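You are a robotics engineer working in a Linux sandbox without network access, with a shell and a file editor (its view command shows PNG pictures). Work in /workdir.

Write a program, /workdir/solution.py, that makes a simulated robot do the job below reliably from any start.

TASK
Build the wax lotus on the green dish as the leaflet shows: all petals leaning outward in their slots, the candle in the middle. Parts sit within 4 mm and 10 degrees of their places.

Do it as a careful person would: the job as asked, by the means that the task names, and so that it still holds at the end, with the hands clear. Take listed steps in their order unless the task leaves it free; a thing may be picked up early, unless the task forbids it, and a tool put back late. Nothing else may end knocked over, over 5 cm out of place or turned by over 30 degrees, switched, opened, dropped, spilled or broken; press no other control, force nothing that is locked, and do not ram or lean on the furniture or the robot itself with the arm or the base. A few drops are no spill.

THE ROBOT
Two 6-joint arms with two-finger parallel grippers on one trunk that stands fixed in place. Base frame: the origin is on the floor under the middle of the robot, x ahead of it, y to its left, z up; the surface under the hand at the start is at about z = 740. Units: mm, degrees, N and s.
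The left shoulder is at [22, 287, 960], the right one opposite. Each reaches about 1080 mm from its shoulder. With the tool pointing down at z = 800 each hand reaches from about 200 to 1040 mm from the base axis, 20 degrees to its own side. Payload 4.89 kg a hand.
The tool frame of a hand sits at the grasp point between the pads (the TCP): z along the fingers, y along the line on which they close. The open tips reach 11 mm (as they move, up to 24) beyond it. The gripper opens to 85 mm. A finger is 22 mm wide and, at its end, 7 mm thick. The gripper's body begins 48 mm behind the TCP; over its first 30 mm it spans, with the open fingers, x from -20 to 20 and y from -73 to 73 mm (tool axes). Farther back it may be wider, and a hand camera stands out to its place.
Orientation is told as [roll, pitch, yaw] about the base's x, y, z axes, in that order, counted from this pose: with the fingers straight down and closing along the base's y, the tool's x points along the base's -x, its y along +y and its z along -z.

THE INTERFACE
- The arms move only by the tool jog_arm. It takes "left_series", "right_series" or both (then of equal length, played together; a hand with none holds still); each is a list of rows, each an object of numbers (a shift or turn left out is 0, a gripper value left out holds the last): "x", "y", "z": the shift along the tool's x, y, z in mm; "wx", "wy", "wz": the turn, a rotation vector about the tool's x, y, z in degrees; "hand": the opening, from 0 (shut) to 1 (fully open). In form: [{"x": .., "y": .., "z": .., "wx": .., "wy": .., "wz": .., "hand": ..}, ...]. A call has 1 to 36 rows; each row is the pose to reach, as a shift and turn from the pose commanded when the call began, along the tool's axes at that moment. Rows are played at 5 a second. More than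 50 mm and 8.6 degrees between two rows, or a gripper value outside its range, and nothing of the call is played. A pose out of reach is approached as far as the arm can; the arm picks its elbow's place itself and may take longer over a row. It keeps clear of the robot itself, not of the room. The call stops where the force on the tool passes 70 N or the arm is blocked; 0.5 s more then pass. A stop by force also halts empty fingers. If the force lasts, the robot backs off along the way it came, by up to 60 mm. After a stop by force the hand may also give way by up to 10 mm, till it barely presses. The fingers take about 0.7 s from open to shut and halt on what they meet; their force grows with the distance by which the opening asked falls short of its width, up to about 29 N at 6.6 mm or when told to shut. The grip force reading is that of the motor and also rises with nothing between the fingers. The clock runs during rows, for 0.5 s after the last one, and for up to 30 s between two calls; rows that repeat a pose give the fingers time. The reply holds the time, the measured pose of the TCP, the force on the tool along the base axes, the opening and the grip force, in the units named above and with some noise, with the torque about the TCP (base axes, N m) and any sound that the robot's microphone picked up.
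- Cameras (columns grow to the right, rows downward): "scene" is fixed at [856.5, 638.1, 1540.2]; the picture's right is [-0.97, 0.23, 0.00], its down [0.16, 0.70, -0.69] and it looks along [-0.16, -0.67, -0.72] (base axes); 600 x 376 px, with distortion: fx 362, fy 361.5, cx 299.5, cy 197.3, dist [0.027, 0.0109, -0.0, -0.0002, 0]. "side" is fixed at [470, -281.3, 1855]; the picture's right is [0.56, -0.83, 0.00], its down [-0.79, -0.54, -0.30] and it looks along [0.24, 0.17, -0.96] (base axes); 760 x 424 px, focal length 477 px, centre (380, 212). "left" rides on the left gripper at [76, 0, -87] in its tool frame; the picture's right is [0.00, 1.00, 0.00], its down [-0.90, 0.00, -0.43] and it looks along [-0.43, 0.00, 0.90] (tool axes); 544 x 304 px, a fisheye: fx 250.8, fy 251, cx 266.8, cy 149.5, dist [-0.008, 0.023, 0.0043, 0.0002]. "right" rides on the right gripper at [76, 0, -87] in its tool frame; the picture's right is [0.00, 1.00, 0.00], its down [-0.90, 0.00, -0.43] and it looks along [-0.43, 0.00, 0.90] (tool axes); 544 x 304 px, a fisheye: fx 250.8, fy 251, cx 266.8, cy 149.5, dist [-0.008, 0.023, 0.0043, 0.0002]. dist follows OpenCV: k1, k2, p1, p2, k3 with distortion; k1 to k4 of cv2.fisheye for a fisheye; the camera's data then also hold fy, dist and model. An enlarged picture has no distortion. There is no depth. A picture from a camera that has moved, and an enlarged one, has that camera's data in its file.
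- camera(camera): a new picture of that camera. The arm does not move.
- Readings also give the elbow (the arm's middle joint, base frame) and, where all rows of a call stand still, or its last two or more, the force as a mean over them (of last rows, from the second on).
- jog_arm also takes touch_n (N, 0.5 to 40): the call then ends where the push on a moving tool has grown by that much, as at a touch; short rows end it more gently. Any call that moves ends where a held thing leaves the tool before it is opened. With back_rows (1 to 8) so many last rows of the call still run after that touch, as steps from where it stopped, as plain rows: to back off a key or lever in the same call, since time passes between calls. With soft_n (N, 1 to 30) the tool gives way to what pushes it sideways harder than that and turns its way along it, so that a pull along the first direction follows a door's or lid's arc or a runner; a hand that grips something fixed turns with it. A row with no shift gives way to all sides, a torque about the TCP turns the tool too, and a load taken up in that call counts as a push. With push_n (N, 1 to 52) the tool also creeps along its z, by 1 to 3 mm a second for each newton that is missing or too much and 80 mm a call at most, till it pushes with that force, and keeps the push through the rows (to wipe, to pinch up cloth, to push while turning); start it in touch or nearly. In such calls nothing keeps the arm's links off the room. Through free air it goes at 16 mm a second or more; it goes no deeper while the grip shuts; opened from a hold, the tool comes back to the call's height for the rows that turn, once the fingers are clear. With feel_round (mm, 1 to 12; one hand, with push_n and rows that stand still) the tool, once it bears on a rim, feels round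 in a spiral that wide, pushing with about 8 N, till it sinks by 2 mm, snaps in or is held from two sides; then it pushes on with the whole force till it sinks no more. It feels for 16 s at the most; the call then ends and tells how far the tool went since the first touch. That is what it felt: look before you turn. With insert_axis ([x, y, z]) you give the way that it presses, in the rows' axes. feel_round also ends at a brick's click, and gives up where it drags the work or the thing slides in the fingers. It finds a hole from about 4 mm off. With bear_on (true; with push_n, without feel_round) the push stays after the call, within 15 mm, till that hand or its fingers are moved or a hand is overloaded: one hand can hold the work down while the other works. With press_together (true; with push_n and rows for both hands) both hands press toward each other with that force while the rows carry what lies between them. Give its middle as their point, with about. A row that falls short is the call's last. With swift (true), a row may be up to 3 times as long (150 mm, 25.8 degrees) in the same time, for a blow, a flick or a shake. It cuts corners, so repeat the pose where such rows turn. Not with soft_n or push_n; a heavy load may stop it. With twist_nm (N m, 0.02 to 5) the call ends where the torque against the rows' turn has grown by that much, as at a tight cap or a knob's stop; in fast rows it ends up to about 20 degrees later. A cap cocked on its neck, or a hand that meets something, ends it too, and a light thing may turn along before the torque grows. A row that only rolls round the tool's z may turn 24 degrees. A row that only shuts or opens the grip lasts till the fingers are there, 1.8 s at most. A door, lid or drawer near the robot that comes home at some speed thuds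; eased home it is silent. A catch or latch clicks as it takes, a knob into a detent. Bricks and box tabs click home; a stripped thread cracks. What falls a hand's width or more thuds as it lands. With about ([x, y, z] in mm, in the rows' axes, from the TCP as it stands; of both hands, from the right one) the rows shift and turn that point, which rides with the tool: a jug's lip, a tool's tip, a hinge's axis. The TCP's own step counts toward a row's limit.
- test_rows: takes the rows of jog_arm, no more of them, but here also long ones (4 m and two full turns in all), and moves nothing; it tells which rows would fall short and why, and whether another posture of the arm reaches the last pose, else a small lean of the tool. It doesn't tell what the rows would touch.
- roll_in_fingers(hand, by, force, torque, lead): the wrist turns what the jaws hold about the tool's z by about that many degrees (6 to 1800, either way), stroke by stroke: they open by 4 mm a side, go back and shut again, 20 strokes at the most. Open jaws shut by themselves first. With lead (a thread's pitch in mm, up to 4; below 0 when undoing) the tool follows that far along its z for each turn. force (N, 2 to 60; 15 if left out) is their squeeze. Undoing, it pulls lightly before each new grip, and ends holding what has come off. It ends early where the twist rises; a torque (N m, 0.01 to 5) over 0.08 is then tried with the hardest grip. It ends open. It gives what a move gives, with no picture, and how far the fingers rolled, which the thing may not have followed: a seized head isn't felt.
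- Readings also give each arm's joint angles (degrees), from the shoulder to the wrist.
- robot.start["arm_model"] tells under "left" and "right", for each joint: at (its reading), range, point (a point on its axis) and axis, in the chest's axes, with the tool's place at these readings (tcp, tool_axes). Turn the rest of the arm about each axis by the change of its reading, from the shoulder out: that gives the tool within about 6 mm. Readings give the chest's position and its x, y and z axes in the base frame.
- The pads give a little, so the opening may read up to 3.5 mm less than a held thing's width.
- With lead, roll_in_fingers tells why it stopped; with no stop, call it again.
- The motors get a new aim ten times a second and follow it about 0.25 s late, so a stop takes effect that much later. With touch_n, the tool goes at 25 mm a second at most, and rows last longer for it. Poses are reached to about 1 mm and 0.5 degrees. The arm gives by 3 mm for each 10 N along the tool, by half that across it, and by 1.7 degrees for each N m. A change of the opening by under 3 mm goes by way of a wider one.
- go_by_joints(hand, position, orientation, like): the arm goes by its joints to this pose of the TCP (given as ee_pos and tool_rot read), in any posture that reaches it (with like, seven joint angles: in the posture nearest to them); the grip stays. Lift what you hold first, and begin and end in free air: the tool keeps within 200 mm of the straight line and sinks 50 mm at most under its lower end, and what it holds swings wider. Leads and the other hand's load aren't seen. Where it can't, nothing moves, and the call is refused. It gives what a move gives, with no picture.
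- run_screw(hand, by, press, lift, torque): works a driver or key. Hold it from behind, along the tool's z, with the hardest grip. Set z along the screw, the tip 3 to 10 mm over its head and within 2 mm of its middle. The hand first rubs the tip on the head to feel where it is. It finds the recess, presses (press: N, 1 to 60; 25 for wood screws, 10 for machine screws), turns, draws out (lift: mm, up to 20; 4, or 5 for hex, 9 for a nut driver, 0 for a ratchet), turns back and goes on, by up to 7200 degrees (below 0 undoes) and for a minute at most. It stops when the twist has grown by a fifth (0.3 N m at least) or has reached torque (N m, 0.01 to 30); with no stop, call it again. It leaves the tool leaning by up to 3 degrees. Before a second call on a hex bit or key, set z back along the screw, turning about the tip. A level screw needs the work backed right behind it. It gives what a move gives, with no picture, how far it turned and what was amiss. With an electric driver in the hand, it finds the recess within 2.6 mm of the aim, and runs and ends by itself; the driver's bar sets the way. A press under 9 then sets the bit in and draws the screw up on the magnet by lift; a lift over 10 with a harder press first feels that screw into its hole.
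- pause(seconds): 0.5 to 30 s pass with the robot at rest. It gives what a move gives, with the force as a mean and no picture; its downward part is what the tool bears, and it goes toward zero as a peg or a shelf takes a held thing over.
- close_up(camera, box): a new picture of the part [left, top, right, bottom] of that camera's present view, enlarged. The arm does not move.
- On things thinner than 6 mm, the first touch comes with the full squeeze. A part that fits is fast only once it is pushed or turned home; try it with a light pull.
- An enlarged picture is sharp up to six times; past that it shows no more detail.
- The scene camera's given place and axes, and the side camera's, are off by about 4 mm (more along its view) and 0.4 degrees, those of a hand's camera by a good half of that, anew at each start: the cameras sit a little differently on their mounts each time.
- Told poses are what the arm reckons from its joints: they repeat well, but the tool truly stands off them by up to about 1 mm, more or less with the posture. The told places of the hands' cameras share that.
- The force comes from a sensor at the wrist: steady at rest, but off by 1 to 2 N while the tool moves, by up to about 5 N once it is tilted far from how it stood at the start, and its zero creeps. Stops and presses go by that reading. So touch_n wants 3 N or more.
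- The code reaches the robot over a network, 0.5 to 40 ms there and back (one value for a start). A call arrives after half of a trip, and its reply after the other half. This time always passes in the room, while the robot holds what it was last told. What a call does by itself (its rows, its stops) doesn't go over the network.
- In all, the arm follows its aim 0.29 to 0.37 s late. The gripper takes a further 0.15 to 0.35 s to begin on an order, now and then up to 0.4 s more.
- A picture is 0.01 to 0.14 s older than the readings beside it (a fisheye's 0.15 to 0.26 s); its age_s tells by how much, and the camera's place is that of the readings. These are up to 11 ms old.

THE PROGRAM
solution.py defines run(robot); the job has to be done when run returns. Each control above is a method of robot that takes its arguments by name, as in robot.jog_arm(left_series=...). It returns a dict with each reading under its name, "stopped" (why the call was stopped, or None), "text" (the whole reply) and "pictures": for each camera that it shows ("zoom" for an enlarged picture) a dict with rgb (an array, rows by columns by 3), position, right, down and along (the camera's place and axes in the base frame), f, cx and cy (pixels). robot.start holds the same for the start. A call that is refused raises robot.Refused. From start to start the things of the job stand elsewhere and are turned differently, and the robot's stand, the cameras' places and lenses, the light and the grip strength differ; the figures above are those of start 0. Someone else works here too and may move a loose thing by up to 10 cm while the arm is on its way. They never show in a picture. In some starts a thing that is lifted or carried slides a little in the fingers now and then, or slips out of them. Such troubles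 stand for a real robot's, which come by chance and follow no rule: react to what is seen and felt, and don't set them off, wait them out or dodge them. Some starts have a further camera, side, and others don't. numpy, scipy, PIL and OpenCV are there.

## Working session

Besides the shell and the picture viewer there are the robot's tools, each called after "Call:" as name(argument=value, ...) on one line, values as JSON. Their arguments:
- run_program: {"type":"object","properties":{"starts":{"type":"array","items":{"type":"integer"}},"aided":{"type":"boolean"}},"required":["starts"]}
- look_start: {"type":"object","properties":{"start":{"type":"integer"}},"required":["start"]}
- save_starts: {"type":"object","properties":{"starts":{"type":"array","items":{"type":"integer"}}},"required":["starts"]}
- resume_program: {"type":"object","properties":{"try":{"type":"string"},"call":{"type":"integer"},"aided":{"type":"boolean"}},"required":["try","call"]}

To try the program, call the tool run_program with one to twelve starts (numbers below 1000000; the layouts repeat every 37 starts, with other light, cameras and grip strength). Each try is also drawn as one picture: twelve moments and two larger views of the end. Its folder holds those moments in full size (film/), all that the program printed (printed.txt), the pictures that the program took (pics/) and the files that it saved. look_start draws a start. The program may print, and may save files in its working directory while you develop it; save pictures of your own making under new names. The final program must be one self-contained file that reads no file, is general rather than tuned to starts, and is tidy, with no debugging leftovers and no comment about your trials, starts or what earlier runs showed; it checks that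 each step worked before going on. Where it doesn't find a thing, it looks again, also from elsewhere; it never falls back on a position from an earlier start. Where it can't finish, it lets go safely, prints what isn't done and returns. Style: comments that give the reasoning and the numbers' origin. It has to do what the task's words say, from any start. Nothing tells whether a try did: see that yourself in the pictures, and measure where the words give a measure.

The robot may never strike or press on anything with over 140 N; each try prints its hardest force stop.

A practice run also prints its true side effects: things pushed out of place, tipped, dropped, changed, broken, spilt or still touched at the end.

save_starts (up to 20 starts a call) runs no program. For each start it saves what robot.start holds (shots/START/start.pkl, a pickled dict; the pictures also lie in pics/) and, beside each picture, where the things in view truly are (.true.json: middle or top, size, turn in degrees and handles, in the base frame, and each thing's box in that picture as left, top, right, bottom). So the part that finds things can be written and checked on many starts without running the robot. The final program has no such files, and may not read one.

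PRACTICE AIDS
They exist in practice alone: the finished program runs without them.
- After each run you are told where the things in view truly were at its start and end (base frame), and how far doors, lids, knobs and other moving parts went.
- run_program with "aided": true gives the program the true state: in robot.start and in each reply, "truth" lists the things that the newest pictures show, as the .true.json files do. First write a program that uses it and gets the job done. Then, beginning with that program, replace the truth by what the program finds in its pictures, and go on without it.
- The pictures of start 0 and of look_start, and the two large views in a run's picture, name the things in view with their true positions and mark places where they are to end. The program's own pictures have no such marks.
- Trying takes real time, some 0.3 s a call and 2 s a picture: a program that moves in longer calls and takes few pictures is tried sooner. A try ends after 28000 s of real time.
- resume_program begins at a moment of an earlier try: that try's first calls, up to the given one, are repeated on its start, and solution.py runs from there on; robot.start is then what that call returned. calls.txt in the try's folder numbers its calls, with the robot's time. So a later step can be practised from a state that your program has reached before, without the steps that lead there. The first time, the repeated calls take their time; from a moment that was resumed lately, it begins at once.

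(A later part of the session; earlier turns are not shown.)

```bash
cd /workdir; cat src/job.py
```

```text
# ---------------------------------------------------------------- a hand with its camera and its load
class Trouble(Exception):
    """A step did not work out."""


class Lost(Exception):
    """The job cannot be finished."""


# How far a part may lie off its expected place between the pads, by the sort of grasp: in mm along and degrees
# about the tool's axes. Flat pads square it up, so mainly the turn about the closing line is free.
IN_HAND = {'edges': (2.5, 0.4, 2, 2, 6, 3), 'tip': (1.5, 0.3, 1.2, 1.5, 3, 0.5), 'top': (1, 0.3, 0.4, 0.5, 1, 0.1),
           'collar': (2, 0.4, 2, 3, 8, 6), 'flat': (2, 0.4, 2, 3, 8, 3), 'side': (3, 1, 3, 8, 8, 8),
           'ends': (2, 0.4, 2, 4, 12, 3)}
# The turns from which a part that has slid in the fingers is sought.
SLIDES = [(0, 20, 0), (0, -20, 0), (0, 0, 0), (15, 0, 0), (-15, 0, 0), (0, 0, 15), (0, 0, -15),
          (0, 45, 0), (0, -45, 0), (0, 75, 0), (0, -75, 0)]
# A right fit of a held part rates at least this. White wax shows only faintly against the table.
SURE = {'red': 0.7, 'pink': 0.7, 'white': 0.44, 'candle': 0.6}
# A slot tapers for 4 mm and then leaves about 1.2 mm and 4 degrees of play each way. Where a tab
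# sticks, it is tried anew by one such step: mm across, mm outward, degrees of twist.
PECKS = np.array([(0, 0, 0), (0, 1, 0), (0, -1, 0), (1.2, 0, 0), (-1.2, 0, 0), (0, 0, 3.5), (0, 0, -3.5)])


class Hand(Arm):
    def __init__(self, robot, side):
        super().__init__(robot, side)
        self.home = Pose(DOWN, [330, -self.sign * 370, 1050])
        self.lens = robot.start['pictures'][side]
        self.mount, self.table, self.other = Pose(), None, None
        self.part = self.grasp = None                   # what it holds, and how

    def carried(self, pose=None):
        """The held part, with the tool where it is or at a pose."""
        return self.part.at((pose or self.pose) @ self.grasp.settled.inv())

    def hold(self, part, grasp, pose):
        """Note that the part is held by this sort of grasp, and that it now is at this pose."""
        self.part = part
        self.grasp = Grasp(part.kind, grasp.name, pose.inv() @ self.pose, round(max(self.width, 2)), grasp.play)

    def fit_load(self, views, spread, slide=None):
        """The held part, fitted from where it was between the pads, or from that place turned by slide."""
        pads, part = self.pose @ Pose(p=[0, 0, tip_reach(self.width) - 7]), self.carried()
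        slack = (1.2,) * 3 * (views[0].table is not views[-1].table)        # the two arms differ by that much
        if slide:
            part.pose = pads @ Pose(turn(slide)) @ pads.inv() @ part.pose
        return fit(part.in_any_light(), views, (8, 5, 3, 2, 1.2, 0.8)[not slide:], (*spread, *slack), pads.R, pads.p)

    def balls(self, pose):
        """Balls around the arm with its fingers and its load, or None where it cannot stand so."""
        balls = arm_balls(self, pose, self.width)
        ends = [(*pose([0, side * (self.width / 2 + 5), 0]), 26) for side in (1, -1)]
        return None if balls is None else np.r_[balls, ends + ([(*self.carried(pose).middle, 48)] if self.part else [])]

    def raised(self, pose):
        """The pose, lifted if need be till the fingers and the load pass over all that stands on the table."""
        low = min(finger_tips(pose, round(self.width)), self.carried(pose).lowest if self.part else NEVER)
        return pose.shifted(UP * max(0, CRUISE - low))

    def check_load(self, why):
        if self.part and (self.width < 1 or 'left the tool' in (why or '')):
            raise Trouble(f'the {self.part.kind} part has left the fingers')

    def go(self, *goals, **options):
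        """A move that is expected to meet nothing."""
        why = self.move(*goals, **options)
        self.check_load(why)
        if why:
            raise Trouble(why)

    def feel(self, goal, force=4, step=4):
        """Move slowly until something is touched. Returns how far short of the goal that was."""
        way = unit(goal.p - self.aim.p + 1e-9)
        self.check_load(self.move(goal, step=step, rest=1, touch_n=force))
        return (goal.p - self.pose.p) @ way

    def descend(self, pose, shut):
        """Feel forward to a pose at which the fingers are to shut so far. Tells whether nothing was in the way."""
        if finger_tips(pose, round(self.opening), shut) > TABLE + 1.5:
            short = self.feel(pose)
            if short > 0.7:
                self.move(self.aim.backed(0.4), rest=1)
            return short < 3
        # The finger tips are to end just over the table, so they feel for it, down to 2.5 mm under its expected height.
        steep, over = -pose.R[2, 2], finger_tips(pose, round(self.opening)) - TABLE
        higher = self.feel(pose.backed(-(over + 2.5) / steep)) * steep - 2.5
        note('table', higher)  # DEBUG
        if higher < 2.2:
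            self.go(pose.shifted(UP * higher), rest=1)
        return higher < 2.2

    def box_around(self, point, radius):
        """The box that holds a ball in the fisheye's picture, where a ray lands at f times its angle."""
        local = (self.pose @ CAMERA).inv()(point)
        centre = [self.lens['cx'], self.lens['cy']] + self.lens['f'] * math.radians(angle(local, UP)) * unit(local[:2] + 1e-9)
        size = np.array(self.lens['rgb'].shape[1::-1]) - 1
        half = min(self.lens['f'] * radius / np.linalg.norm(local), size[1] / 2)
        centre = np.clip(centre, half, size - half)
        return [int(v) for v in (*(centre - half), *(centre + half))]


def table_colour(picture):
    """The commonest colour in a picture of the table."""
    pixels = picture['rgb'][::3, ::3].reshape(-1, 3) + 1.
    colour = np.median(pixels, 0)
    for _ in range(3):
        off = np.log(pixels / colour)
        colour = np.median(pixels[(np.ptp(off, axis=1) < 0.12) & (abs(off[:, 1]) < 0.3)], 0)
    return colour


# ---------------------------------------------------------------- the job
class Job:
    def __init__(self, robot):
        self.robot = robot
        self.hands = right, left = Hand(robot, 'right'), Hand(robot, 'left')
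        right.other, left.other = left, right
        self.things, self.dish, self.leaflet = [], None, None
        self.borders = (0., 2000., -2000., 2000.)       # open, until they have been seen
        self.doubts = []                                # places where something unexplained was seen
        self.failed = []                                # tool poses of grasps that did not work

    def loose(self, kind=None):
        return [thing for thing in self.things if thing.kind in COUNTS and kind in (None, thing.kind) and thing.slot is None]

    def built(self):
        return [thing for thing in self.things if thing.slot is not None]

    def flower(self):
        return [self.dish] + self.built()

    def free_slots(self, kind):
        taken = [thing.slot for thing in self.built() if thing.kind == kind]
        return [(index, mouth) for index, mouth in enumerate(mouths_of(kind, self.dish.pose)) if index not in taken]

    # ------------------------------------------------------------ getting about
    def clearance(self, hand, poses, room):
        """The least gap that the arm leaves to the room and to the other arm on these poses."""
        other, gap = hand.other.balls(hand.other.pose), NEVER
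        for pose in poses:
            balls = hand.balls(hand.eased(pose))
            if balls is None:
                return -NEVER
            gap = min(gap, room.body_gap(balls), NEVER if other is None else ball_gap(balls, other))
        return gap

    def room_for(self, hand):
        return Room([thing for thing in self.things if thing not in (hand.part, hand.other.part)], self.borders)

    def route(self, hand, goal):
        """Poses that lead to a goal: up, across and down; if that is barred, by way of upright poses nearer home."""
        room, start, end = self.room_for(hand), hand.raised(hand.aim), hand.raised(goal)

        def nearer(pose, share, rise):
            p = pose.p + (hand.home.p - pose.p) * share + UP * rise
            return hand.pose_of(p, -UP, hand.roll(pose))

        ways = [[], *([nearer(a, share, rise) for a in ends] for share, rise in ((0, 0), (0.2, 0), (0, 100), (0.4, 60), (0.7, 0))
                      for ends in ([end], [start], [start, end]))]
        first, last = (self.clearance(hand, [pose], room) for pose in (start, end))
        needed = min(15, last - 1, max(first - 1, -10))
        best = (-10., None)
        for way in ways:
            stops = [start, *way, end]
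            poses = [pose for a, b in zip(stops, stops[1:]) for pose in hand.line(a, b, 30.)]
            # An arm that stands too near to something may leave by any way that makes it no worse.
            poses = itertools.dropwhile(lambda pose: first - 1 <= self.clearance(hand, [pose], room) < -9, poses)
            gap = self.clearance(hand, poses, room)
            if gap > best[0]:
                best = (gap, stops)
                if gap >= needed:
                    break
        if best[1] is None:
            raise Trouble('no free way for the arm')
        return best[1] + [goal]

    def travel(self, hand, goal, **options):
        hand.go(*self.route(hand, goal), **options)

    def park(self, hand):
        if hand.aim.gap(hand.home)[0] > 10:
            # The roll is kept within a quarter turn, which keeps the camera off the wall and the trunk.
            self.travel(hand, hand.pose_of(hand.home.p, -UP, float(np.clip(hand.roll(hand.aim), -90, 90))))

    # ------------------------------------------------------------ looking
    def zoom(self, hand, box):
        picture = self.robot.close_up(camera=hand.side, box=box)['pictures']['zoom']
        if hand.table is None:
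            hand.table = table_colour(picture)
        screens = [(each.pose, hand_boxes(round(each.width))) for each in self.hands]
        screens += [leaflet_screen(self.leaflet)] if self.leaflet else []
        return View(picture, hand.table, hand.pose, hand.mount, screens)

    def look(self, hand, point, radius):
        return self.zoom(hand, hand.box_around(point, radius))

    def stand_for(self, hand, point, yaw, slant, distance, above=8.):
        """Go to a viewpoint, or to a like one that the arm can take. Tells whether there was one."""
        room = self.room_for(hand)
        for more, turned in sorted(itertools.product(range(0, 45, 5), (0, -30, 30, -60, 60)), key=lambda o: o[0] + abs(o[1]) / 3):
            pose = viewpoint(point, yaw + turned, slant + more, distance, above)
            if hand.joints(pose) and self.clearance(hand, [pose], room) > 15:
                self.travel(hand, pose, opening=85, rest=3)
                return True
        return False

    def find_dish(self, hand):
        """Roughly where the dish is, from high over the middle of the table, or else from beside that."""
        for x, y in ((680, -50), (680, -250), (680, 150), (480, -50), (850, -50)):
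            if self.stand_for(hand, np.array([x, y, TABLE]), 0, 5, 450, 13):
                near = green_spot(self.zoom(hand, [120, 0, 420, 180]))
                if near is not None:
                    return near
        raise Trouble('the dish was not found')

    def calibrate(self, hand):
        """Four views of the dish's rims tell its pose and how the camera really sits on the hand."""
        self.park(hand.other)
        for shift in (0, 20, -20):
            near = self.find_dish(hand)
            middle = near + 30 * UP
            views = [self.look(hand, middle, 85) for yaw, slant, distance in ((0, 5, 230), (0, 40, 240), (75, 30, 220), (-75, 30, 220))
                     if self.stand_for(hand, middle, yaw + shift + 25 * hand.sign, slant, distance)]
            pose = search_dish(views[0], near)
            pose, mount, agreeing, shown = max((fit_dish(views, pose, reaches, calibrate=True) for reaches in
                                                ((3, 2, 1.2, 0.8), (4.5, 3, 2, 1.5, 1.2, 0.8))), key=lambda result: result[2])
            note('calibrated', hand.side, pose.p, turn_of(pose.R)[2], mount.p, turn_of(mount.R), agreeing, shown)  # DEBUG
            if agreeing > 0.65 * shown:                 # nine in ten agree with a right fit
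                break
        else:
            raise Trouble('the dish does not look as expected')
        # The two arms differ by up to 3 mm on where the dish is. More than that means that it has been moved.
        moved = self.dish is not None and self.dish.pose.gap(pose)[0] > 6
        if self.dish is None or moved:
            self.dish = Thing('green', Pose(pose.R, [*pose.p[:2], TABLE]), dish_shape())
            self.things = [self.dish]
        hand.mount, hand.offset = mount, hand.offset + self.dish.pose.p - pose.p
        hand.read(hand.reply)
        hand.aim = hand.pose
        if moved:
            self.calibrate(hand.other)

    def sweep(self, hand, shift=0):
        """Six views that cover this hand's half of the table."""
        self.park(hand.other)
        views = []
        for x, y, slant in ((-200, 130, 0), (30, 130, 5), (270, 130, 22), (270, 360, 22), (30, 360, 5), (-200, 360, 0)):
            point = self.dish.pose.p + [x - shift / 2, -hand.sign * (y + shift), 0]
            if self.stand_for(hand, point, 20 * hand.sign * (y < 200), slant, 400 / math.cos(math.radians(slant)), 5):
                views.append(self.zoom(hand, [122, 0, 412, 280]))
        self.park(hand)
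        return views

    def take_stock(self, views):
        """Build the picture of the table anew from views of all of it."""
        grid = plan_grid(self.dish.pose.p, 480, 680, 4, TABLE)
        if self.leaflet is None:
            self.borders, self.leaflet = find_borders(views, grid), find_leaflet(views, grid)
            for view in views:
                view.screens += [leaflet_screen(self.leaflet)] if self.leaflet else []
        self.things = [*self.flower(), *find_racks(views, grid + 8 * UP)] + [self.leaflet] * bool(self.leaflet)
        self.doubts = discover([view.behind(self.flower()) for view in views], self.things, self.borders)
        self.note_seated()
        print('found', {kind: len(self.loose(kind)) for kind in COUNTS})

    def nearest_hand(self, point):
        return self.hands[int(point[1] > self.dish.pose.p[1] + 50)]

    def search(self, place):
        """Look at a patch of the table from three sides; drop what is gone from it and add what is new."""
        hand, place = self.nearest_hand(place), np.array([*place[:2], TABLE + 15])
        self.park(hand.other)
        views = [self.look(hand, place, 170).behind(self.flower()) for yaw, slant in ((0, 0), (50, 25), (-50, 25))
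                 if self.stand_for(hand, place, yaw, slant, 340, 10)]
        for part in self.loose():
            if len(best_views(part, views)) > 1:
                fitted = settled(fit(part, best_views(part, views), (4, 2.5, 1.5, 1)))
                part.pose = fitted.on_table()
                if fitted.quality < GOOD:
< truncated lines 283-460 >
...aim), step=25, rest=3)
        self.find_held(hand, [self.look(hand, hand.carried().middle, 60)])
        return hand

    def pass_over(self, giver):
        """Give the held part to the other hand, which measures it first. Returns that hand."""
        part, taker = giver.part, giver.other
        for _ in range(3):
            cost, grasp, pose = Planner(self, part).best_meeting(giver, giver.grasp)
            note('meeting', cost, grasp and grasp.name, grasp and tilt_of(grasp.pose))  # DEBUG
            if grasp is None:
                break
            self.travel(giver, pose @ giver.grasp.settled)
            part.pose = giver.carried().pose
            views = self.two_views(taker, part, (part.pose @ grasp.pose).backed(HOVER), grasp.opening)
            self.find_held(giver, views + [self.look(giver, part.middle, 60)], (2.5, 2.5, 2.5) + IN_HAND[giver.grasp.name][3:])
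            part.pose = giver.carried().pose
            if gap_between(giver.grasp, grasp) > 1 and Planner(self, part).meeting_cost(giver, giver.grasp, grasp, part.pose) < NEVER:
                self.close_on(taker, part, grasp)
                self.let_go(giver, giver.grasp.opening + 2, 90)
                self.measure_held(taker)
                return taker
            self.park(taker)
        raise Trouble(f'no way to pass the {part.kind} part over')

    def aim_at(self, hand, index):
        """From one picture, measure the dish and the held part. Returns the slot's mouth as this arm reckons it,
        and whether the part was found about where it had been in the fingers."""
        part, spread = hand.carried(), np.array(IN_HAND[hand.grasp.name])
        view = self.look(hand, part.pose(15 * UP), 70).behind(self.built() + [part])
        dish, _, agreeing, shown = fit_dish([view], self.dish.pose, (2.5, 1.5, 0.8), (1.2, 1.2, 0.7, 0.3))
        note('dish', dish.p - self.dish.pose.p, agreeing, shown)  # DEBUG
        found = hand.fit_load([view.behind(self.flower())], 0.6 * spread)
        snap('held', found, part)  # DEBUG
        good, near = found.quality > SURE[part.kind], found.pose.gap(part.pose)[0] < spread[0]
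        # A petal that is held by its tip shows only its edge, which is easily mixed up with the petals behind it.
        if good and (near or hand.grasp.name != 'tip'):
            hand.hold(hand.part, hand.grasp, found.pose)
        return mouths_of(part.kind, dish)[index], good and near

    def set_in(self, hand, index, spin, shown):
        """Set the held part, turned by spin, into a slot and let go. Tells False if it has to be measured anew first.

        shown tells that this has just been done."""
        part, sink = hand.part, SINK[hand.part.kind]
        mouth = mouths_of(part.kind, self.dish.pose)[index]
        # A petal that is held by its edges pivots inward under a push, so it does better to meet the outer rim.
        bias = 0.6 * (hand.grasp.name == 'edges')
        tab = lambda: mouth.inv()(hand.carried().pose.p)

        def at(height, x=0., y=0., twist=0.):
            goal = mouth @ Pose(rot_z(spin + twist), [x, y + bias, height])
            return hand.eased(goal @ hand.grasp.settled, goal.p)

        self.travel(hand, hand.raised(at(30)), rest=3)
        view = self.look(hand, (hand.carried().middle + self.dish.pose.p + 40 * UP) / 2, 105)
        if not self.dish_is_there([view.behind(self.built() + [hand.carried()])]):
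            raise Trouble('the dish is not where it was')
        mouth = mouths_of(part.kind, self.dish.pose)[index]
        steady = False
        if hand.feel(at(25), force=6, step=5) < 3:
            hand.go(at(25), rest=2)
            mouth, steady = self.aim_at(hand, index)
            note('aim', tab(), turn_of((mouth.inv() @ hand.carried().pose).R))  # DEBUG
        elif shown:
            raise Trouble('something lies over the slot')
        if steady or shown:
            hand.go(at(20), rest=0)
            hand.feel(at(4))
            for peck in [*PECKS, *2 * PECKS[1:]] if shown else PECKS[:5]:
                if peck.any():
                    hand.go(hand.aim.shifted(2 * UP), at(tab()[2] + 2, *peck), rest=0)
                # 5 N is safely under the 8 N at which a red petal pivots between the pads.
                hand.feel(at(-sink - 3, *peck), force=5, step=2)
                note('down', *peck[:2], -tab()[2], peck[2], hand.force)  # DEBUG
                if tab()[2] < 3.5 - sink:
                    mouth = self.aim_at(hand, index)[0]
                    note('in', tab(), turn_of((mouth.inv() @ hand.carried().pose).R))  # DEBUG
                    break
            if tab()[2] < 4 - sink and math.hypot(*tab()[:2]) < 5:
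                self.let_go(hand, hand.grasp.release)
                part.pose = seated(part.kind, mouths_of(part.kind, self.dish.pose)[index])
                part.slot, part.moves = index, 0
                return True
        hand.go(hand.raised(hand.aim), step=6)
        return False

    def put_down(self, hand):
        """Lay the held part on a free patch of the table."""
        part = hand.part
        pose = Planner(self, part).best_spot(hand, hand.grasp)
        if pose is None:
            raise Trouble('no free patch on the table')
        self.travel(hand, pose.shifted(45 * UP))
        short = hand.feel(pose.shifted(-5 * UP))
        note('put down', pose.p, short)  # DEBUG
        part.pose = hand.carried().pose
        self.let_go(hand, min(85, hand.grasp.opening + (4 if hand.grasp.name == 'edges' else 25)))

    def move_aside(self, part):
        print(f'laying a {part.kind} part down elsewhere')
        stirs_flower = self.in_flower(part)
        hand = self.pick(part, Planner.best_pick)
        if hand:
            part.moves += 1
            self.put_down(hand)
            self.search(part.middle)
            if stirs_flower:
                self.search(self.dish.pose.p)

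    def nudge(self, part):
        """Push a part away from what hems it in, with the shut fingers."""
        print(f'pushing a {part.kind} part into the open')
        part.moves += 1
        hand, pose, _ = Planner(self, part).best_push(self.hands)
        if hand:
            self.park(hand.other)
            self.find_again(part, self.two_views(hand, part, Pose(pose.R, part.middle).backed(HOVER), 60))
            hand, pose, shift = Planner(self, part).best_push([hand])
        if not hand:
            raise Trouble(f'the {part.kind} part is out of reach')
        self.travel(hand, pose.backed(40), opening=0)
        note('push', part.middle, pose.p, shift)  # DEBUG
        if hand.descend(pose, 0):
            short = hand.feel(hand.aim.shifted(shift))
            note('pushed', short, hand.force)  # DEBUG
        hand.go(hand.aim.shifted(UP - 2 * unit(shift)), hand.aim.shifted(40 * UP - 2 * unit(shift)), step=15)
        self.search(part.middle + shift / 2)

    def build_in(self, part):
        hand, shown = self.pick(part, Planner.best_plan), False
        if not hand:
            return
        for _ in range(4):
            planner = Planner(self, part)
            cost, index, spin = planner.best_slot(hand, hand.grasp)
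            note('slot', index, cost)  # DEBUG
            if cost > 6 and planner.best_meeting(hand, hand.grasp)[0] < cost:
                hand, shown = self.pass_over(hand), False
            elif cost < NEVER and self.set_in(hand, index, spin, shown):
                if self.sits_well(part, [self.look(hand, part.middle, 65)]) or self.inspect():
                    print(f'{part.kind} part {len(self.built())} is in place')
                return
            elif cost == NEVER and shown:
                break
            else:
                note('show')  # DEBUG
                self.show(hand)
                shown = True
        part.moves += 1
        raise Trouble(f'the {part.kind} part does not go into a slot')

    # ------------------------------------------------------------ the order of things
    def from_dish(self, point):
        return np.linalg.norm((point - self.dish.pose.p)[:2])

    def in_flower(self, part):
        """Whether a part is on the dish, or under the red petals' eaves and has withstood all attempts."""
        return self.from_dish(part.middle) < (DISH_RADIUS + 10 if part.moves < 4 else 150)

    def in_the_way(self, part):
        """Whether a part that is needed later would touch the red petals, or be hard to get once they stand."""
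        ring = [Thing('red', seated('red', mouth)) for _, mouth in self.free_slots('red')]
        if not ring or part.kind == 'red' or part.moves > 2 or self.from_dish(part.middle) > 210:
            return False
        room = Room(ring, self.borders)
        return room.part_gap(part.cloud) < 8 or room.covers(part) or \
            Planner(self, part, ring).best_pick(self.hands)[0] > Planner(self, part).best_pick(self.hands)[0] + 1

    def next_move(self, kind):
        """What to do next towards this kind: a method, and the part to apply it to. Parts near the dish go first.

        The more often a part has been handled in vain, the more risk is accepted."""
        options = []
        for part in sorted(self.loose(), key=lambda part: self.from_dish(part.middle)):
            urgent = self.in_flower(part) or self.in_the_way(part)
            if urgent or part.kind == kind:
                planner = Planner(self, part)
                method, rate, limit = (self.build_in, planner.best_plan, 7.5) if part.kind == kind else \
                    (self.move_aside, planner.best_pick, 5.5)
                cost = rate(self.hands)[0] + 5 * planner.room.covers(part) - 2 * part.moves
                if cost < limit:
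                    return method, part
                options = [(cost, part)] + options * (not urgent)
                if urgent:
                    break
        # Only hard cases are left. Lay the part down anew, or first take away what lies next to it, or push it.
        part = min(options, key=lambda option: option[0])[1]
        room = Room([part], self.borders)
        for other in sorted(self.loose(), key=lambda other: (other is not part, room.part_gap(other.cloud))):
            if room.part_gap(other.cloud) < 20 and (other is part or other.moves < 3):
                planner = Planner(self, other)
                if planner.best_pick(self.hands)[0] + 5 * planner.room.covers(other) - 2 * part.moves < 6.5:
                    return self.move_aside, other
        if self.in_flower(part) and self.built():
            # There is no room to push in the flower, so that is taken apart, in the reverse order of building.
            order = lambda other: (-list(COUNTS).index(other.kind), other.moves, room.part_gap(other.cloud))
            return self.move_aside, min(self.built(), key=order)
        return self.nudge, part

    def empty_hands(self):
        """Lay down what the hands still hold and park them. Returns the places where parts may now lie."""
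        places = []
        for hand in sorted(self.hands, key=lambda hand: hand.part is not None):
            if hand.part:
                hand.grip(0)
                if hand.width > 1:
                    hand.go(hand.raised(hand.aim), step=8)
                    self.put_down(hand)
                else:
                    self.things.remove(hand.part)
                    hand.part = None
                places.append(hand.pose.p)
            self.park(hand)
        return places

    def survey(self, shift):
        self.inspect()
        self.take_stock([view for hand in self.hands for view in self.sweep(hand, shift)])

    def recover(self, place, streak):
        """After a trouble, look anew where things may have changed; if troubles follow each other, everywhere."""
        places = [hand.pose.p for hand in self.hands if hand.part]
        at_dish = any(self.from_dish(point) < 170 for point in places)
        places = self.empty_hands() or [place]
        if streak % 3 == 0:
            self.survey((40, -40)[streak % 2])
        elif at_dish:
            self.inspect()
        for point in places:
            self.search(point)

    def look_for(self, kind, attempt):
        """Look for missing parts: where something unexplained was seen, and then over the whole table again."""
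        doubts = [place for seen, place in self.doubts if seen == kind] + [self.dish.pose.p] * (attempt > 1)
        while doubts and not self.loose(kind):
            place = doubts.pop()
            doubts = [other for other in doubts if np.linalg.norm(other - place) > 80]
            self.search(place)
        if self.free_slots(kind) and not self.loose(kind):
            self.survey((0, 40, -40)[attempt % 3])

    def first_look(self):
        views = []
        for hand in self.hands:
            self.calibrate(hand)
            views += self.sweep(hand)
        self.take_stock(views)

    def build(self):
        streak, searches, place = 0, 0, self.dish.pose.p
        for _ in range(90):                             # 20 steps do it where nothing is in the way
            try:
                if streak:
                    self.recover(place, streak)
                kind = next((kind for kind in COUNTS if self.free_slots(kind)), None)
                if kind is None:
                    if self.inspect():
                        return
                elif self.loose(kind):
                    method, part = self.next_move(kind)
                    place = part.middle
                    method(part)
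                elif (searches := searches + 1) < 8:
                    self.look_for(kind, searches)
                else:
                    raise Lost(f'a {kind} part is nowhere to be found')
                streak = 0
            except (Trouble, self.robot.Refused) as trouble:
                print('trouble:', str(trouble)[:120])
                streak += 1
                if streak > 10:
                    break
        raise Lost('too many steps have failed')

    def finish(self):
        """Leave the hands empty and clear of the work. If no free patch can be reached, a part is set down on the spot."""
        for attempt in range(2):
            try:
                return self.empty_hands()
            except (Trouble, self.robot.Refused):
                for hand in self.hands:
                    if hand.part:
                        hand.move(hand.aim.shifted(UP * (TABLE - hand.carried().lowest)), step=4, touch_n=4)
                        hand.grip(min(85, hand.width + 15))
                        hand.part = None
                    hand.move(hand.raised(hand.aim), step=15)


def run(robot):
    job = Job(robot)
    try:
        job.first_look()
        job.build()
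        print('the lotus is built')
    except (Trouble, Lost, robot.Refused) as reason:
        missing = {kind: len(job.free_slots(kind)) for kind in COUNTS} if job.dish else COUNTS
        print(f'not done ({reason}); parts missing from the dish: {missing}')
    finally:
        job.finish()
```

Call:
run_program(starts=[2,4,5,6,9,14,17,19], aided=true)

```text
start 2: the program ran to its end; ended at 1488 s after 699 calls; force stops 0; side effects: none; picture: runs/017_start2/film.png
truly, at the start (base frame, mm): large red petal middle [454.0, 90.0, 742.0], turned 114.0 degrees; large red petal middle [600.0, 200.0, 777.0], turned -90.0 degrees; large red petal middle [847.0, 416.0, 742.0], turned -168.0 degrees; large red petal middle [464.0, 197.0, 742.0], turned 45.0 degrees; large red petal middle [695.0, 159.0, 748.0], turned -35.0 degrees; large red petal middle [640.0, 383.0, 748.0], turned -106.0 degrees; large red petal middle [795.0, 311.0, 748.0], turned 123.0 degrees; large red petal middle [783.0, 93.0, 742.0], turned 91.0 degrees; medium pink petal middle [674.0, -226.0, 749.0], turned 112.0 degrees; medium pink petal middle [498.0, -66.0, 742.0], turned -77.0 degrees; medium pink petal middle [477.0, -201.0, 742.0], turned -41.0 degrees; medium pink petal middle [691.0, -354.0, 744.0], turned 176.0 degrees; medium pink petal middle [521.0, -429.0, 742.0], turned 152.0 degrees; medium pink petal middle [656.0, -466.0, 743.0], turned 65.0 degrees; small white petal middle [806.0, -133.0, 753.0], turned 151.0 degrees; small white petal middle [675.0, -431.0, 743.0], turned -144.0 degrees
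truly, at the end (base frame, mm): large red petal middle [729.0, -27.0, 779.0], turned -113.0 degrees; large red petal middle [683.0, -74.0, 779.0], turned -158.0 degrees; large red petal middle [572.0, 38.0, 779.0], turned 67.0 degrees; large red petal middle [618.0, 83.0, 779.0], turned 22.0 degrees; large red petal middle [572.0, -27.0, 779.0], turned 112.0 degrees; large red petal middle [729.0, 37.0, 779.0], turned -68.0 degrees; large red petal middle [618.0, -74.0, 779.0], turned 157.0 degrees; large red petal middle [683.0, 83.0, 779.0], turned -23.0 degrees; medium pink petal middle [701.0, 34.0, 795.0], turned -60.0 degrees; medium pink petal middle [651.0, -54.0, 795.0], turned 180.0 degrees; medium pink petal middle [600.0, 34.0, 795.0], turned 60.0 degrees; medium pink petal middle [651.0, 63.0, 795.0], turned 0.0 degrees; medium pink petal middle [600.0, -24.0, 795.0], turned 120.0 degrees; medium pink petal middle [701.0, -25.0, 795.0], turned -120.0 degrees; small white petal middle [683.0, 5.0, 803.0], turned -90.0 degrees; small white petal middle [661.0, -25.0, 803.0], turned -162.0 degrees
the lotus is built
built 20 real 2313 cpu 242 MB 373

start 4: the program ran to its end; ended at 2477 s after 956 calls; force stops 0; side effects: none; picture: runs/017_start4/film.png
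truly, at the start (base frame, mm): large red petal middle [535.0, 322.0, 748.0], turned -118.0 degrees; large red petal middle [345.0, 167.0, 742.0], turned 82.0 degrees; large red petal middle [640.0, 387.0, 742.0], turned -166.0 degrees; large red petal middle [564.0, 89.0, 742.0], turned -83.0 degrees; large red petal middle [737.0, 413.0, 742.0], turned -65.0 degrees; large red petal middle [848.0, 269.0, 742.0], turned -166.0 degrees; large red petal middle [710.0, 147.0, 755.0], turned 0.0 degrees; large red petal middle [414.0, 55.0, 742.0], turned 78.0 degrees; medium pink petal middle [390.0, -248.0, 742.0], turned -151.0 degrees; medium pink petal middle [380.0, -105.0, 742.0], turned -44.0 degrees; medium pink petal middle [461.0, -94.0, 742.0], turned 2.0 degrees; medium pink petal middle [513.0, -436.0, 742.0], turned 90.0 degrees; medium pink petal middle [647.0, -198.0, 744.0], turned 79.0 degrees; medium pink petal middle [534.0, -303.0, 756.0], turned 141.0 degrees; small white petal middle [408.0, -19.0, 743.0], turned 50.0 degrees; small white petal middle [778.0, -169.0, 750.0], turned -35.0 degrees
truly, at the end (base frame, mm): large red petal middle [522.0, -13.0, 779.0], turned 67.0 degrees; large red petal middle [633.0, -124.0, 779.0], turned -158.0 degrees; large red petal middle [679.0, -78.0, 779.0], turned -113.0 degrees; large red petal middle [679.0, -13.0, 779.0], turned -68.0 degrees; large red petal middle [568.0, -123.0, 779.0], turned 157.0 degrees; large red petal middle [633.0, 33.0, 779.0], turned -23.0 degrees; large red petal middle [522.0, -78.0, 779.0], turned 112.0 degrees; large red petal middle [568.0, 33.0, 779.0], turned 22.0 degrees; medium pink petal middle [601.0, 13.0, 795.0], turned 0.0 degrees; medium pink petal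 middle [601.0, -104.0, 795.0], turned 180.0 degrees; medium pink petal middle [651.0, -74.0, 795.0], turned -120.0 degrees; medium pink petal middle [550.0, -75.0, 795.0], turned 120.0 degrees; medium pink petal middle [651.0, -16.0, 795.0], turned -60.0 degrees; medium pink petal middle [550.0, -16.0, 795.0], turned 60.0 degrees; small white petal middle [633.0, -46.0, 803.0], turned -90.0 degrees; small white petal middle [784.0, -158.0, 743.0], turned -17.0 degrees
not done (too many steps have failed); parts missing from the dish: {'red': 0, 'pink': 0, 'white': 1, 'candle': 1}
built 18 real 3887 cpu 823 MB 383

start 5: the program ran to its end; ended at 1658 s after 762 calls; force stops 0; side effects: none; picture: runs/017_start5/film.png
truly, at the start (base frame, mm): large red petal middle [488.0, 180.0, 742.0], turned 34.0 degrees; large red petal middle [398.0, -37.0, 742.0], turned -171.0 degrees; large red petal middle [622.0, 65.0, 748.0], turned -72.0 degrees; large red petal middle [732.0, 368.0, 742.0], turned -1.0 degrees; large red petal middle [900.0, 286.0, 742.0], turned 52.0 degrees; large red petal middle [519.0, 252.0, 742.0], turned 165.0 degrees; large red petal middle [780.0, 132.0, 748.0], turned 47.0 degrees; large red petal middle [908.0, 181.0, 742.0], turned 47.0 degrees; medium pink petal middle [730.0, -562.0, 742.0], turned 169.0 degrees; medium pink petal middle [557.0, -293.0, 756.0], turned -165.0 degrees; medium pink petal middle [679.0, -433.0, 743.0], turned -21.0 degrees; medium pink petal middle [573.0, -191.0, 742.0], turned -9.0 degrees; medium pink petal middle [447.0, -365.0, 742.0], turned -49.0 degrees; medium pink petal middle [419.0, -203.0, 742.0], turned 96.0 degrees; small white petal middle [817.0, -513.0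, 743.0], turned -94.0 degrees; small white petal middle [500.0, -105.0, 743.0], turned 14.0 degrees
truly, at the end (base frame, mm): large red petal middle [618.0, -173.0, 779.0], turned 157.0 degrees; large red petal middle [572.0, -63.0, 779.0], turned 67.0 degrees; large red petal middle [683.0, -17.0, 779.0], turned -23.0 degrees; large red petal middle [572.0, -128.0, 779.0], turned 112.0 degrees; large red petal middle [618.0, -17.0, 779.0], turned 22.0 degrees; large red petal middle [729.0, -128.0, 779.0], turned -113.0 degrees; large red petal middle [729.0, -62.0, 779.0], turned -68.0 degrees; large red petal middle [683.0, -174.0, 779.0], turned -158.0 degrees; medium pink petal middle [701.0, -124.0, 795.0], turned -120.0 degrees; medium pink petal middle [701.0, -66.0, 795.0], turned -60.0 degrees; medium pink petal middle [600.0, -124.0, 795.0], turned 120.0 degrees; medium pink petal middle [650.0, -37.0, 795.0], turned 0.0 degrees; medium pink petal middle [600.0, -65.0, 795.0], turned 60.0 degrees; medium pink petal middle [650.0, -154.0, 795.0], turned 180.0 degrees; small white petal middle [660.0, -126.0, 803.0], turned -162.0 degrees; small white petal middle [625.0, -76.0, 803.0], turned 54.0 degrees
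the lotus is built
built 20 real 2642 cpu 374 MB 371

start 6: the program ran to its end; ended at 1594 s after 737 calls; force stops 0; side effects: none; picture: runs/017_start6/film.png
truly, at the start (base frame, mm): large red petal middle [700.0, 275.0, 777.0], turned -90.0 degrees; large red petal middle [545.0, 282.0, 742.0], turned -30.0 degrees; large red petal middle [653.0, 180.0, 744.0], turned -151.0 degrees; large red petal middle [771.0, 135.0, 742.0], turned 94.0 degrees; large red petal middle [876.0, 104.0, 743.0], turned 163.0 degrees; large red petal middle [803.0, 412.0, 742.0], turned 93.0 degrees; large red petal middle [707.0, 432.0, 742.0], turned -115.0 degrees; large red petal middle [995.0, 370.0, 742.0], turned -151.0 degrees; medium pink petal middle [807.0, -335.0, 748.0], turned -121.0 degrees; medium pink petal middle [491.0, -224.0, 742.0], turned 149.0 degrees; medium pink petal middle [555.0, -306.0, 742.0], turned 177.0 degrees; medium pink petal middle [868.0, -410.0, 742.0], turned 77.0 degrees; medium pink petal middle [577.0, -431.0, 742.0], turned 176.0 degrees; medium pink petal middle [629.0, -100.0, 742.0], turned -67.0 degrees; small white petal middle [858.0, -187.0, 763.0], turned 171.0 degrees; small white petal middle [909.0, 71.0, 743.0], turned -25.0 degrees
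truly, at the end (base frame, mm): large red petal middle [672.0, -27.0, 779.0], turned 112.0 degrees; large red petal middle [783.0, -74.0, 779.0], turned -158.0 degrees; large red petal middle [718.0, 83.0, 779.0], turned 22.0 degrees; large red petal middle [829.0, 37.0, 779.0], turned -68.0 degrees; large red petal middle [672.0, 37.0, 779.0], turned 67.0 degrees; large red petal middle [829.0, -27.0, 779.0], turned -113.0 degrees; large red petal middle [718.0, -74.0, 779.0], turned 157.0 degrees; large red petal middle [783.0, 83.0, 779.0], turned -23.0 degrees; medium pink petal middle [801.0, 34.0, 795.0], turned -60.0 degrees; medium pink petal middle [751.0, -54.0, 795.0], turned 180.0 degrees; medium pink petal middle [750.0, 63.0, 795.0], turned 0.0 degrees; medium pink petal middle [700.0, -25.0, 795.0], turned 120.0 degrees; medium pink petal middle [801.0, -25.0, 795.0], turned -120.0 degrees; medium pink petal middle [700.0, 34.0, 795.0], turned 60.0 degrees; small white petal middle [760.0, 35.0, 803.0], turned -18.0 degrees; small white petal middle [725.0, 24.0, 803.0], turned 54.0 degrees
the lotus is built
built 20 real 2482 cpu 311 MB 374

start 9: the program ran to its end; ended at 1807 s after 829 calls; force stops 0; side effects: none; picture: runs/017_start9/film.png
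truly, at the start (base frame, mm): large red petal middle [664.0, 93.0, 742.0], turned -132.0 degrees; large red petal middle [478.0, 231.0, 742.0], turned 51.0 degrees; large red petal middle [476.0, 14.0, 742.0], turned 34.0 degrees; large red petal middle [615.0, 360.0, 742.0], turned 71.0 degrees; large red petal middle [745.0, 150.0, 777.0], turned -90.0 degrees; large red petal middle [775.0, 417.0, 742.0], turned 18.0 degrees; large red petal middle [950.0, 274.0, 742.0], turned -56.0 degrees; large red petal middle [817.0, 113.0, 751.0], turned 52.0 degrees; medium pink petal middle [632.0, -480.0, 742.0], turned 51.0 degrees; medium pink petal middle [809.0, -515.0, 742.0], turned -159.0 degrees; medium pink petal middle [660.0, -366.0, 755.0], turned -179.0 degrees; medium pink petal middle [901.0, -330.0, 742.0], turned -8.0 degrees; medium pink petal middle [799.0, 22.0, 742.0], turned 73.0 degrees; medium pink petal middle [714.0, -251.0, 756.0], turned -153.0 degrees; small white petal middle [566.0, -226.0, 743.0], turned -161.0 degrees; small white petal middle [856.0, -247.0, 745.0], turned 0.0 degrees
truly, at the end (base frame, mm): large red petal middle [779.0, -12.0, 779.0], turned -68.0 degrees; large red petal middle [779.0, -78.0, 779.0], turned -113.0 degrees; large red petal middle [668.0, -123.0, 779.0], turned 157.0 degrees; large red petal middle [733.0, -124.0, 779.0], turned -158.0 degrees; large red petal middle [668.0, 33.0, 779.0], turned 22.0 degrees; large red petal middle [733.0, 33.0, 779.0], turned -23.0 degrees; large red petal middle [622.0, -78.0, 779.0], turned 112.0 degrees; large red petal middle [622.0, -13.0, 779.0], turned 67.0 degrees; medium pink petal middle [751.0, -75.0, 795.0], turned -120.0 degrees; medium pink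 petal middle [650.0, -16.0, 795.0], turned 60.0 degrees; medium pink petal middle [650.0, -75.0, 795.0], turned 120.0 degrees; medium pink petal middle [700.0, 13.0, 795.0], turned 0.0 degrees; medium pink petal middle [751.0, -16.0, 795.0], turned -60.0 degrees; medium pink petal middle [700.0, -104.0, 795.0], turned 180.0 degrees; small white petal middle [733.0, -45.0, 803.0], turned -90.0 degrees; small white petal middle [675.0, -26.0, 803.0], turned 54.0 degrees
the lotus is built
built 20 real 2773 cpu 327 MB 373

start 14: the program ran to its end; ended at 1832 s after 874 calls; force stops 0; side effects: none; picture: runs/017_start14/film.png
truly, at the start (base frame, mm): large red petal middle [787.0, 257.0, 750.0], turned 76.0 degrees; large red petal middle [787.0, 45.0, 742.0], turned 29.0 degrees; large red petal middle [639.0, 439.0, 742.0], turned 68.0 degrees; large red petal middle [866.0, 404.0, 742.0], turned 5.0 degrees; large red petal middle [505.0, 66.0, 742.0], turned -68.0 degrees; large red petal middle [472.0, 156.0, 742.0], turned -70.0 degrees; large red petal middle [770.0, 157.0, 754.0], turned 4.0 degrees; large red petal middle [774.0, 398.0, 742.0], turned 103.0 degrees; medium pink petal middle [518.0, -21.0, 742.0], turned 13.0 degrees; medium pink petal middle [565.0, -274.0, 756.0], turned 48.0 degrees; medium pink petal middle [494.0, -416.0, 742.0], turned -147.0 degrees; medium pink petal middle [692.0, -316.0, 742.0], turned 5.0 degrees; medium pink petal middle [669.0, -261.0, 751.0], turned 117.0 degrees; medium pink petal middle [418.0, -83.0, 742.0], turned 153.0 degrees; small white petal middle [464.0, -225.0, 743.0], turned 48.0 degrees; small white petal middle [783.0, -384.0, 743.0], turned 82.0 degrees
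truly, at the end (base frame, mm): large red petal middle [572.0, 37.0, 779.0], turned 67.0 degrees; large red petal middle [729.0, 38.0, 779.0], turned -68.0 degrees; large red petal middle [729.0, -28.0, 779.0], turned -113.0 degrees; large red petal middle [683.0, 83.0, 779.0], turned -23.0 degrees; large red petal middle [618.0, 83.0, 779.0], turned 22.0 degrees; large red petal middle [683.0, -74.0, 779.0], turned -158.0 degrees; large red petal middle [572.0, -27.0, 779.0], turned 112.0 degrees; large red petal middle [618.0, -73.0, 779.0], turned 157.0 degrees; medium pink petal middle [701.0, -24.0, 795.0], turned -120.0 degrees; medium pink petal middle [600.0, 34.0, 795.0], turned 60.0 degrees; medium pink petal middle [650.0, 63.0, 795.0], turned 0.0 degrees; medium pink petal middle [650.0, -54.0, 795.0], turned 180.0 degrees; medium pink petal middle [600.0, -25.0, 795.0], turned 120.0 degrees; medium pink petal middle [701.0, 34.0, 795.0], turned -60.0 degrees; small white petal middle [661.0, 35.0, 803.0], turned -18.0 degrees; small white petal middle [624.0, -14.0, 803.0], turned 126.0 degrees
the lotus is built
built 20 real 2808 cpu 304 MB 380

start 17: the program ran to its end; ended at 4478 s after 1716 calls; force stops 0; side effects: none; picture: runs/017_start17/film.png
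truly, at the start (base frame, mm): large red petal middle [809.0, 493.0, 742.0], turned -51.0 degrees; large red petal middle [713.0, 148.0, 777.0], turned -94.0 degrees; large red petal middle [962.0, 452.0, 742.0], turned -109.0 degrees; large red petal middle [608.0, 249.0, 742.0], turned -175.0 degrees; large red petal middle [755.0, 332.0, 748.0], turned 114.0 degrees; large red petal middle [887.0, 244.0, 749.0], turned 78.0 degrees; large red petal middle [973.0, 356.0, 742.0], turned 119.0 degrees; large red petal middle [573.0, 90.0, 742.0], turned -176.0 degrees; medium pink petal middle [727.0, -108.0, 744.0], turned 25.0 degrees; medium pink petal middle [564.0, -269.0, 742.0], turned 40.0 degrees; medium pink petal middle [567.0, -164.0, 742.0], turned -100.0 degrees; medium pink petal middle [627.0, -113.0, 742.0], turned -170.0 degrees; medium pink petal middle [799.0, -353.0, 744.0], turned -180.0 degrees; medium pink petal middle [878.0, -369.0, 748.0], turned 3.0 degrees; small white petal middle [924.0, 35.0, 743.0], turned -133.0 degrees; small white petal middle [860.0, -121.0, 753.0], turned -114.0 degrees
truly, at the end (base frame, mm): large red petal middle [783.0, 83.0, 779.0], turned -23.0 degrees; large red petal middle [829.0, 37.0, 779.0], turned -68.0 degrees; large red petal middle [829.0, -28.0, 779.0], turned -113.0 degrees; large red petal middle [718.0, -74.0, 779.0], turned 157.0 degrees; large red petal middle [783.0, -74.0, 779.0], turned -158.0 degrees; large red petal middle [672.0, 37.0, 779.0], turned 67.0 degrees; large red petal middle [672.0, -28.0, 779.0], turned 112.0 degrees; large red petal middle [718.0, 83.0, 779.0], turned 22.0 degrees; medium pink petal middle [700.0, 34.0, 795.0], turned 60.0 degrees; medium pink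 petal middle [751.0, 63.0, 795.0], turned 0.0 degrees; medium pink petal middle [750.0, -54.0, 795.0], turned 180.0 degrees; medium pink petal middle [801.0, 34.0, 795.0], turned -60.0 degrees; medium pink petal middle [700.0, -24.0, 795.0], turned 120.0 degrees; medium pink petal middle [801.0, -24.0, 795.0], turned -120.0 degrees; small white petal middle [921.0, 19.0, 743.0], turned -146.0 degrees; small white petal middle [760.0, 35.0, 803.0], turned -18.0 degrees
not done (too many steps have failed); parts missing from the dish: {'red': 0, 'pink': 0, 'white': 1, 'candle': 1}
built 18 real 6582 cpu 1311 MB 375

start 19: the program ran to its end; ended at 2100 s after 944 calls; force stops 0; side effects: none; picture: runs/017_start19/film.png
truly, at the start (base frame, mm): large red petal middle [700.0, 225.0, 777.0], turned -90.0 degrees; large red petal middle [670.0, 305.0, 748.0], turned -107.0 degrees; large red petal middle [795.0, 300.0, 777.0], turned -90.0 degrees; large red petal middle [791.0, 78.0, 742.0], turned -167.0 degrees; large red petal middle [637.0, 152.0, 749.0], turned -62.0 degrees; large red petal middle [942.0, 384.0, 742.0], turned -92.0 degrees; large red petal middle [890.0, 185.0, 748.0], turned 114.0 degrees; large red petal middle [896.0, 4.0, 742.0], turned -162.0 degrees; medium pink petal middle [629.0, 9.0, 742.0], turned -46.0 degrees; medium pink petal middle [641.0, -172.0, 742.0], turned 72.0 degrees; medium pink petal middle [677.0, -428.0, 750.0], turned 126.0 degrees; medium pink petal middle [1018.0, -259.0, 742.0], turned -33.0 degrees; medium pink petal middle [554.0, -310.0, 742.0], turned 159.0 degrees; medium pink petal middle [820.0, -502.0, 742.0], turned -69.0 degrees; small white petal middle [782.0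, -369.0, 750.0], turned 108.0 degrees; small white petal middle [921.0, -183.0, 743.0], turned -95.0 degrees
truly, at the end (base frame, mm): large red petal middle [783.0, -124.0, 779.0], turned -157.0 degrees; large red petal middle [783.0, 33.0, 779.0], turned -22.0 degrees; large red petal middle [718.0, -123.0, 779.0], turned 158.0 degrees; large red petal middle [829.0, -12.0, 779.0], turned -67.0 degrees; large red petal middle [672.0, -78.0, 779.0], turned 113.0 degrees; large red petal middle [829.0, -77.0, 779.0], turned -112.0 degrees; large red petal middle [672.0, -13.0, 779.0], turned 68.0 degrees; large red petal middle [718.0, 33.0, 779.0], turned 23.0 degrees; medium pink petal middle [700.0, -16.0, 795.0], turned 60.0 degrees; medium pink petal middle [801.0, -16.0, 795.0], turned -60.0 degrees; medium pink petal middle [750.0, 13.0, 795.0], turned 0.0 degrees; medium pink petal middle [801.0, -74.0, 795.0], turned -120.0 degrees; medium pink petal middle [750.0, -104.0, 795.0], turned -180.0 degrees; medium pink petal middle [700.0, -75.0, 795.0], turned 120.0 degrees; small white petal middle [725.0, -26.0, 803.0], turned 54.0 degrees; small white petal middle [783.0, -45.0, 803.0], turned -90.0 degrees
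the lotus is built
built 20 real 3301 cpu 471 MB 372
```

```bash
cd /workdir; python tmp/ep.py 017_start4 | tail -120 | cut -c1-220
```

```text
c69 layi Fp.96v29 (461,-93,748) R edges 0.00 t2/60 [edges 1 w43] H.87v31 put4 srch7651 Fr.93v35 (413,56,752) L edges 0.74 t22/20 [edges 1 w50] H.93v37 S2:0.30 fl205/251 H.90v39 d12.6 H.85v40 in(-0.3,0.5,-12.1) seat.92v41
c168 Fr.93v56 (535,322,758) L edges 4.90 t15/21 [edges 6 w12] !the grasp on the red part failed
c249 push Fr.95v82 push [532.4 316.2 758.3] [542.4 276.7 777. ] [ 0. 65. 0.] pushed 54.50 [-0.7 -0.5 -0.8] srch1651
c265 push Fr.95v87 push [532.4 320.7 758.3] [547. 281. 777.] [-17.3 64.7 0. ] pushed 51.06 [-0.6 0.2 -1. ] srch1651
c281 push Fr.95v92 push [532.1 332.7 758.4] [546.2 291.6 777. ] [-16.8 62.8 0. ] pushed 44.67 [-0.2 0. 0.2] srch1651
c297 layi Fr.95v97 (531,346,758) L collar 2.05 t25/30 [collar 1 w15] H.82v99 put4 srch1651 Fr.79v103 (371,136,752) R edges 1.49 t22/20 [edges 1 w50] H.93v105 S3:0.64 fl169/213 H.94v107 d12.6 H.85v108 in(-0.4,-0.1,-11.9) 
c576 Fw.91v182 (830,-311,744) R edges 6.40 t0/80 T0.7 [edges 1 w32] H.87v184 SNone:inf M1.57 H.71v185 Minf !no way to pass the white part over
c717 layi Fw.67v227 (778,-169,754) R collar 5.18 t31/130 [collar 2 w0] !the grasp on the white part failed
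c734 push Fw.74v232 push [ 784.6 -172.9 745.4] [ 784.7 -211.9 771.5] [ 0. 67. 0.] pushed 45.10 [-0.5 0.2 3.3] srch0011
c750 push Fw.78v237 push [ 784.6 -171.5 745.2] [ 776.9 -217. 771.6] [ 0. 69. 0.] pushed 49.10 [ 0.3 -0.5 -0.4] srch0011
c766 push !the white part is out of reach
c773 push Fw.73v245 push [ 784.9 -166.3 744.3] [ 785.5 -206.9 767.6] [ 0. 69. 0.] pushed 50.80 [-0.5 -0.5 2.2] srch0011
c789 push !the white part is out of reach
c796 push !the white part is out of reach
c803 push !the white part is out of reach
c842 push !the white part is out of reach
c849 push !the white part is out of reach
c856 push !the white part is out of reach
c895 push !the white part is out of reach
c902 push !the white part is out of reach
c909 push !the white part is out of reach
c948 push !the white part is out of reach
c955 push !the white part is out of reach
```

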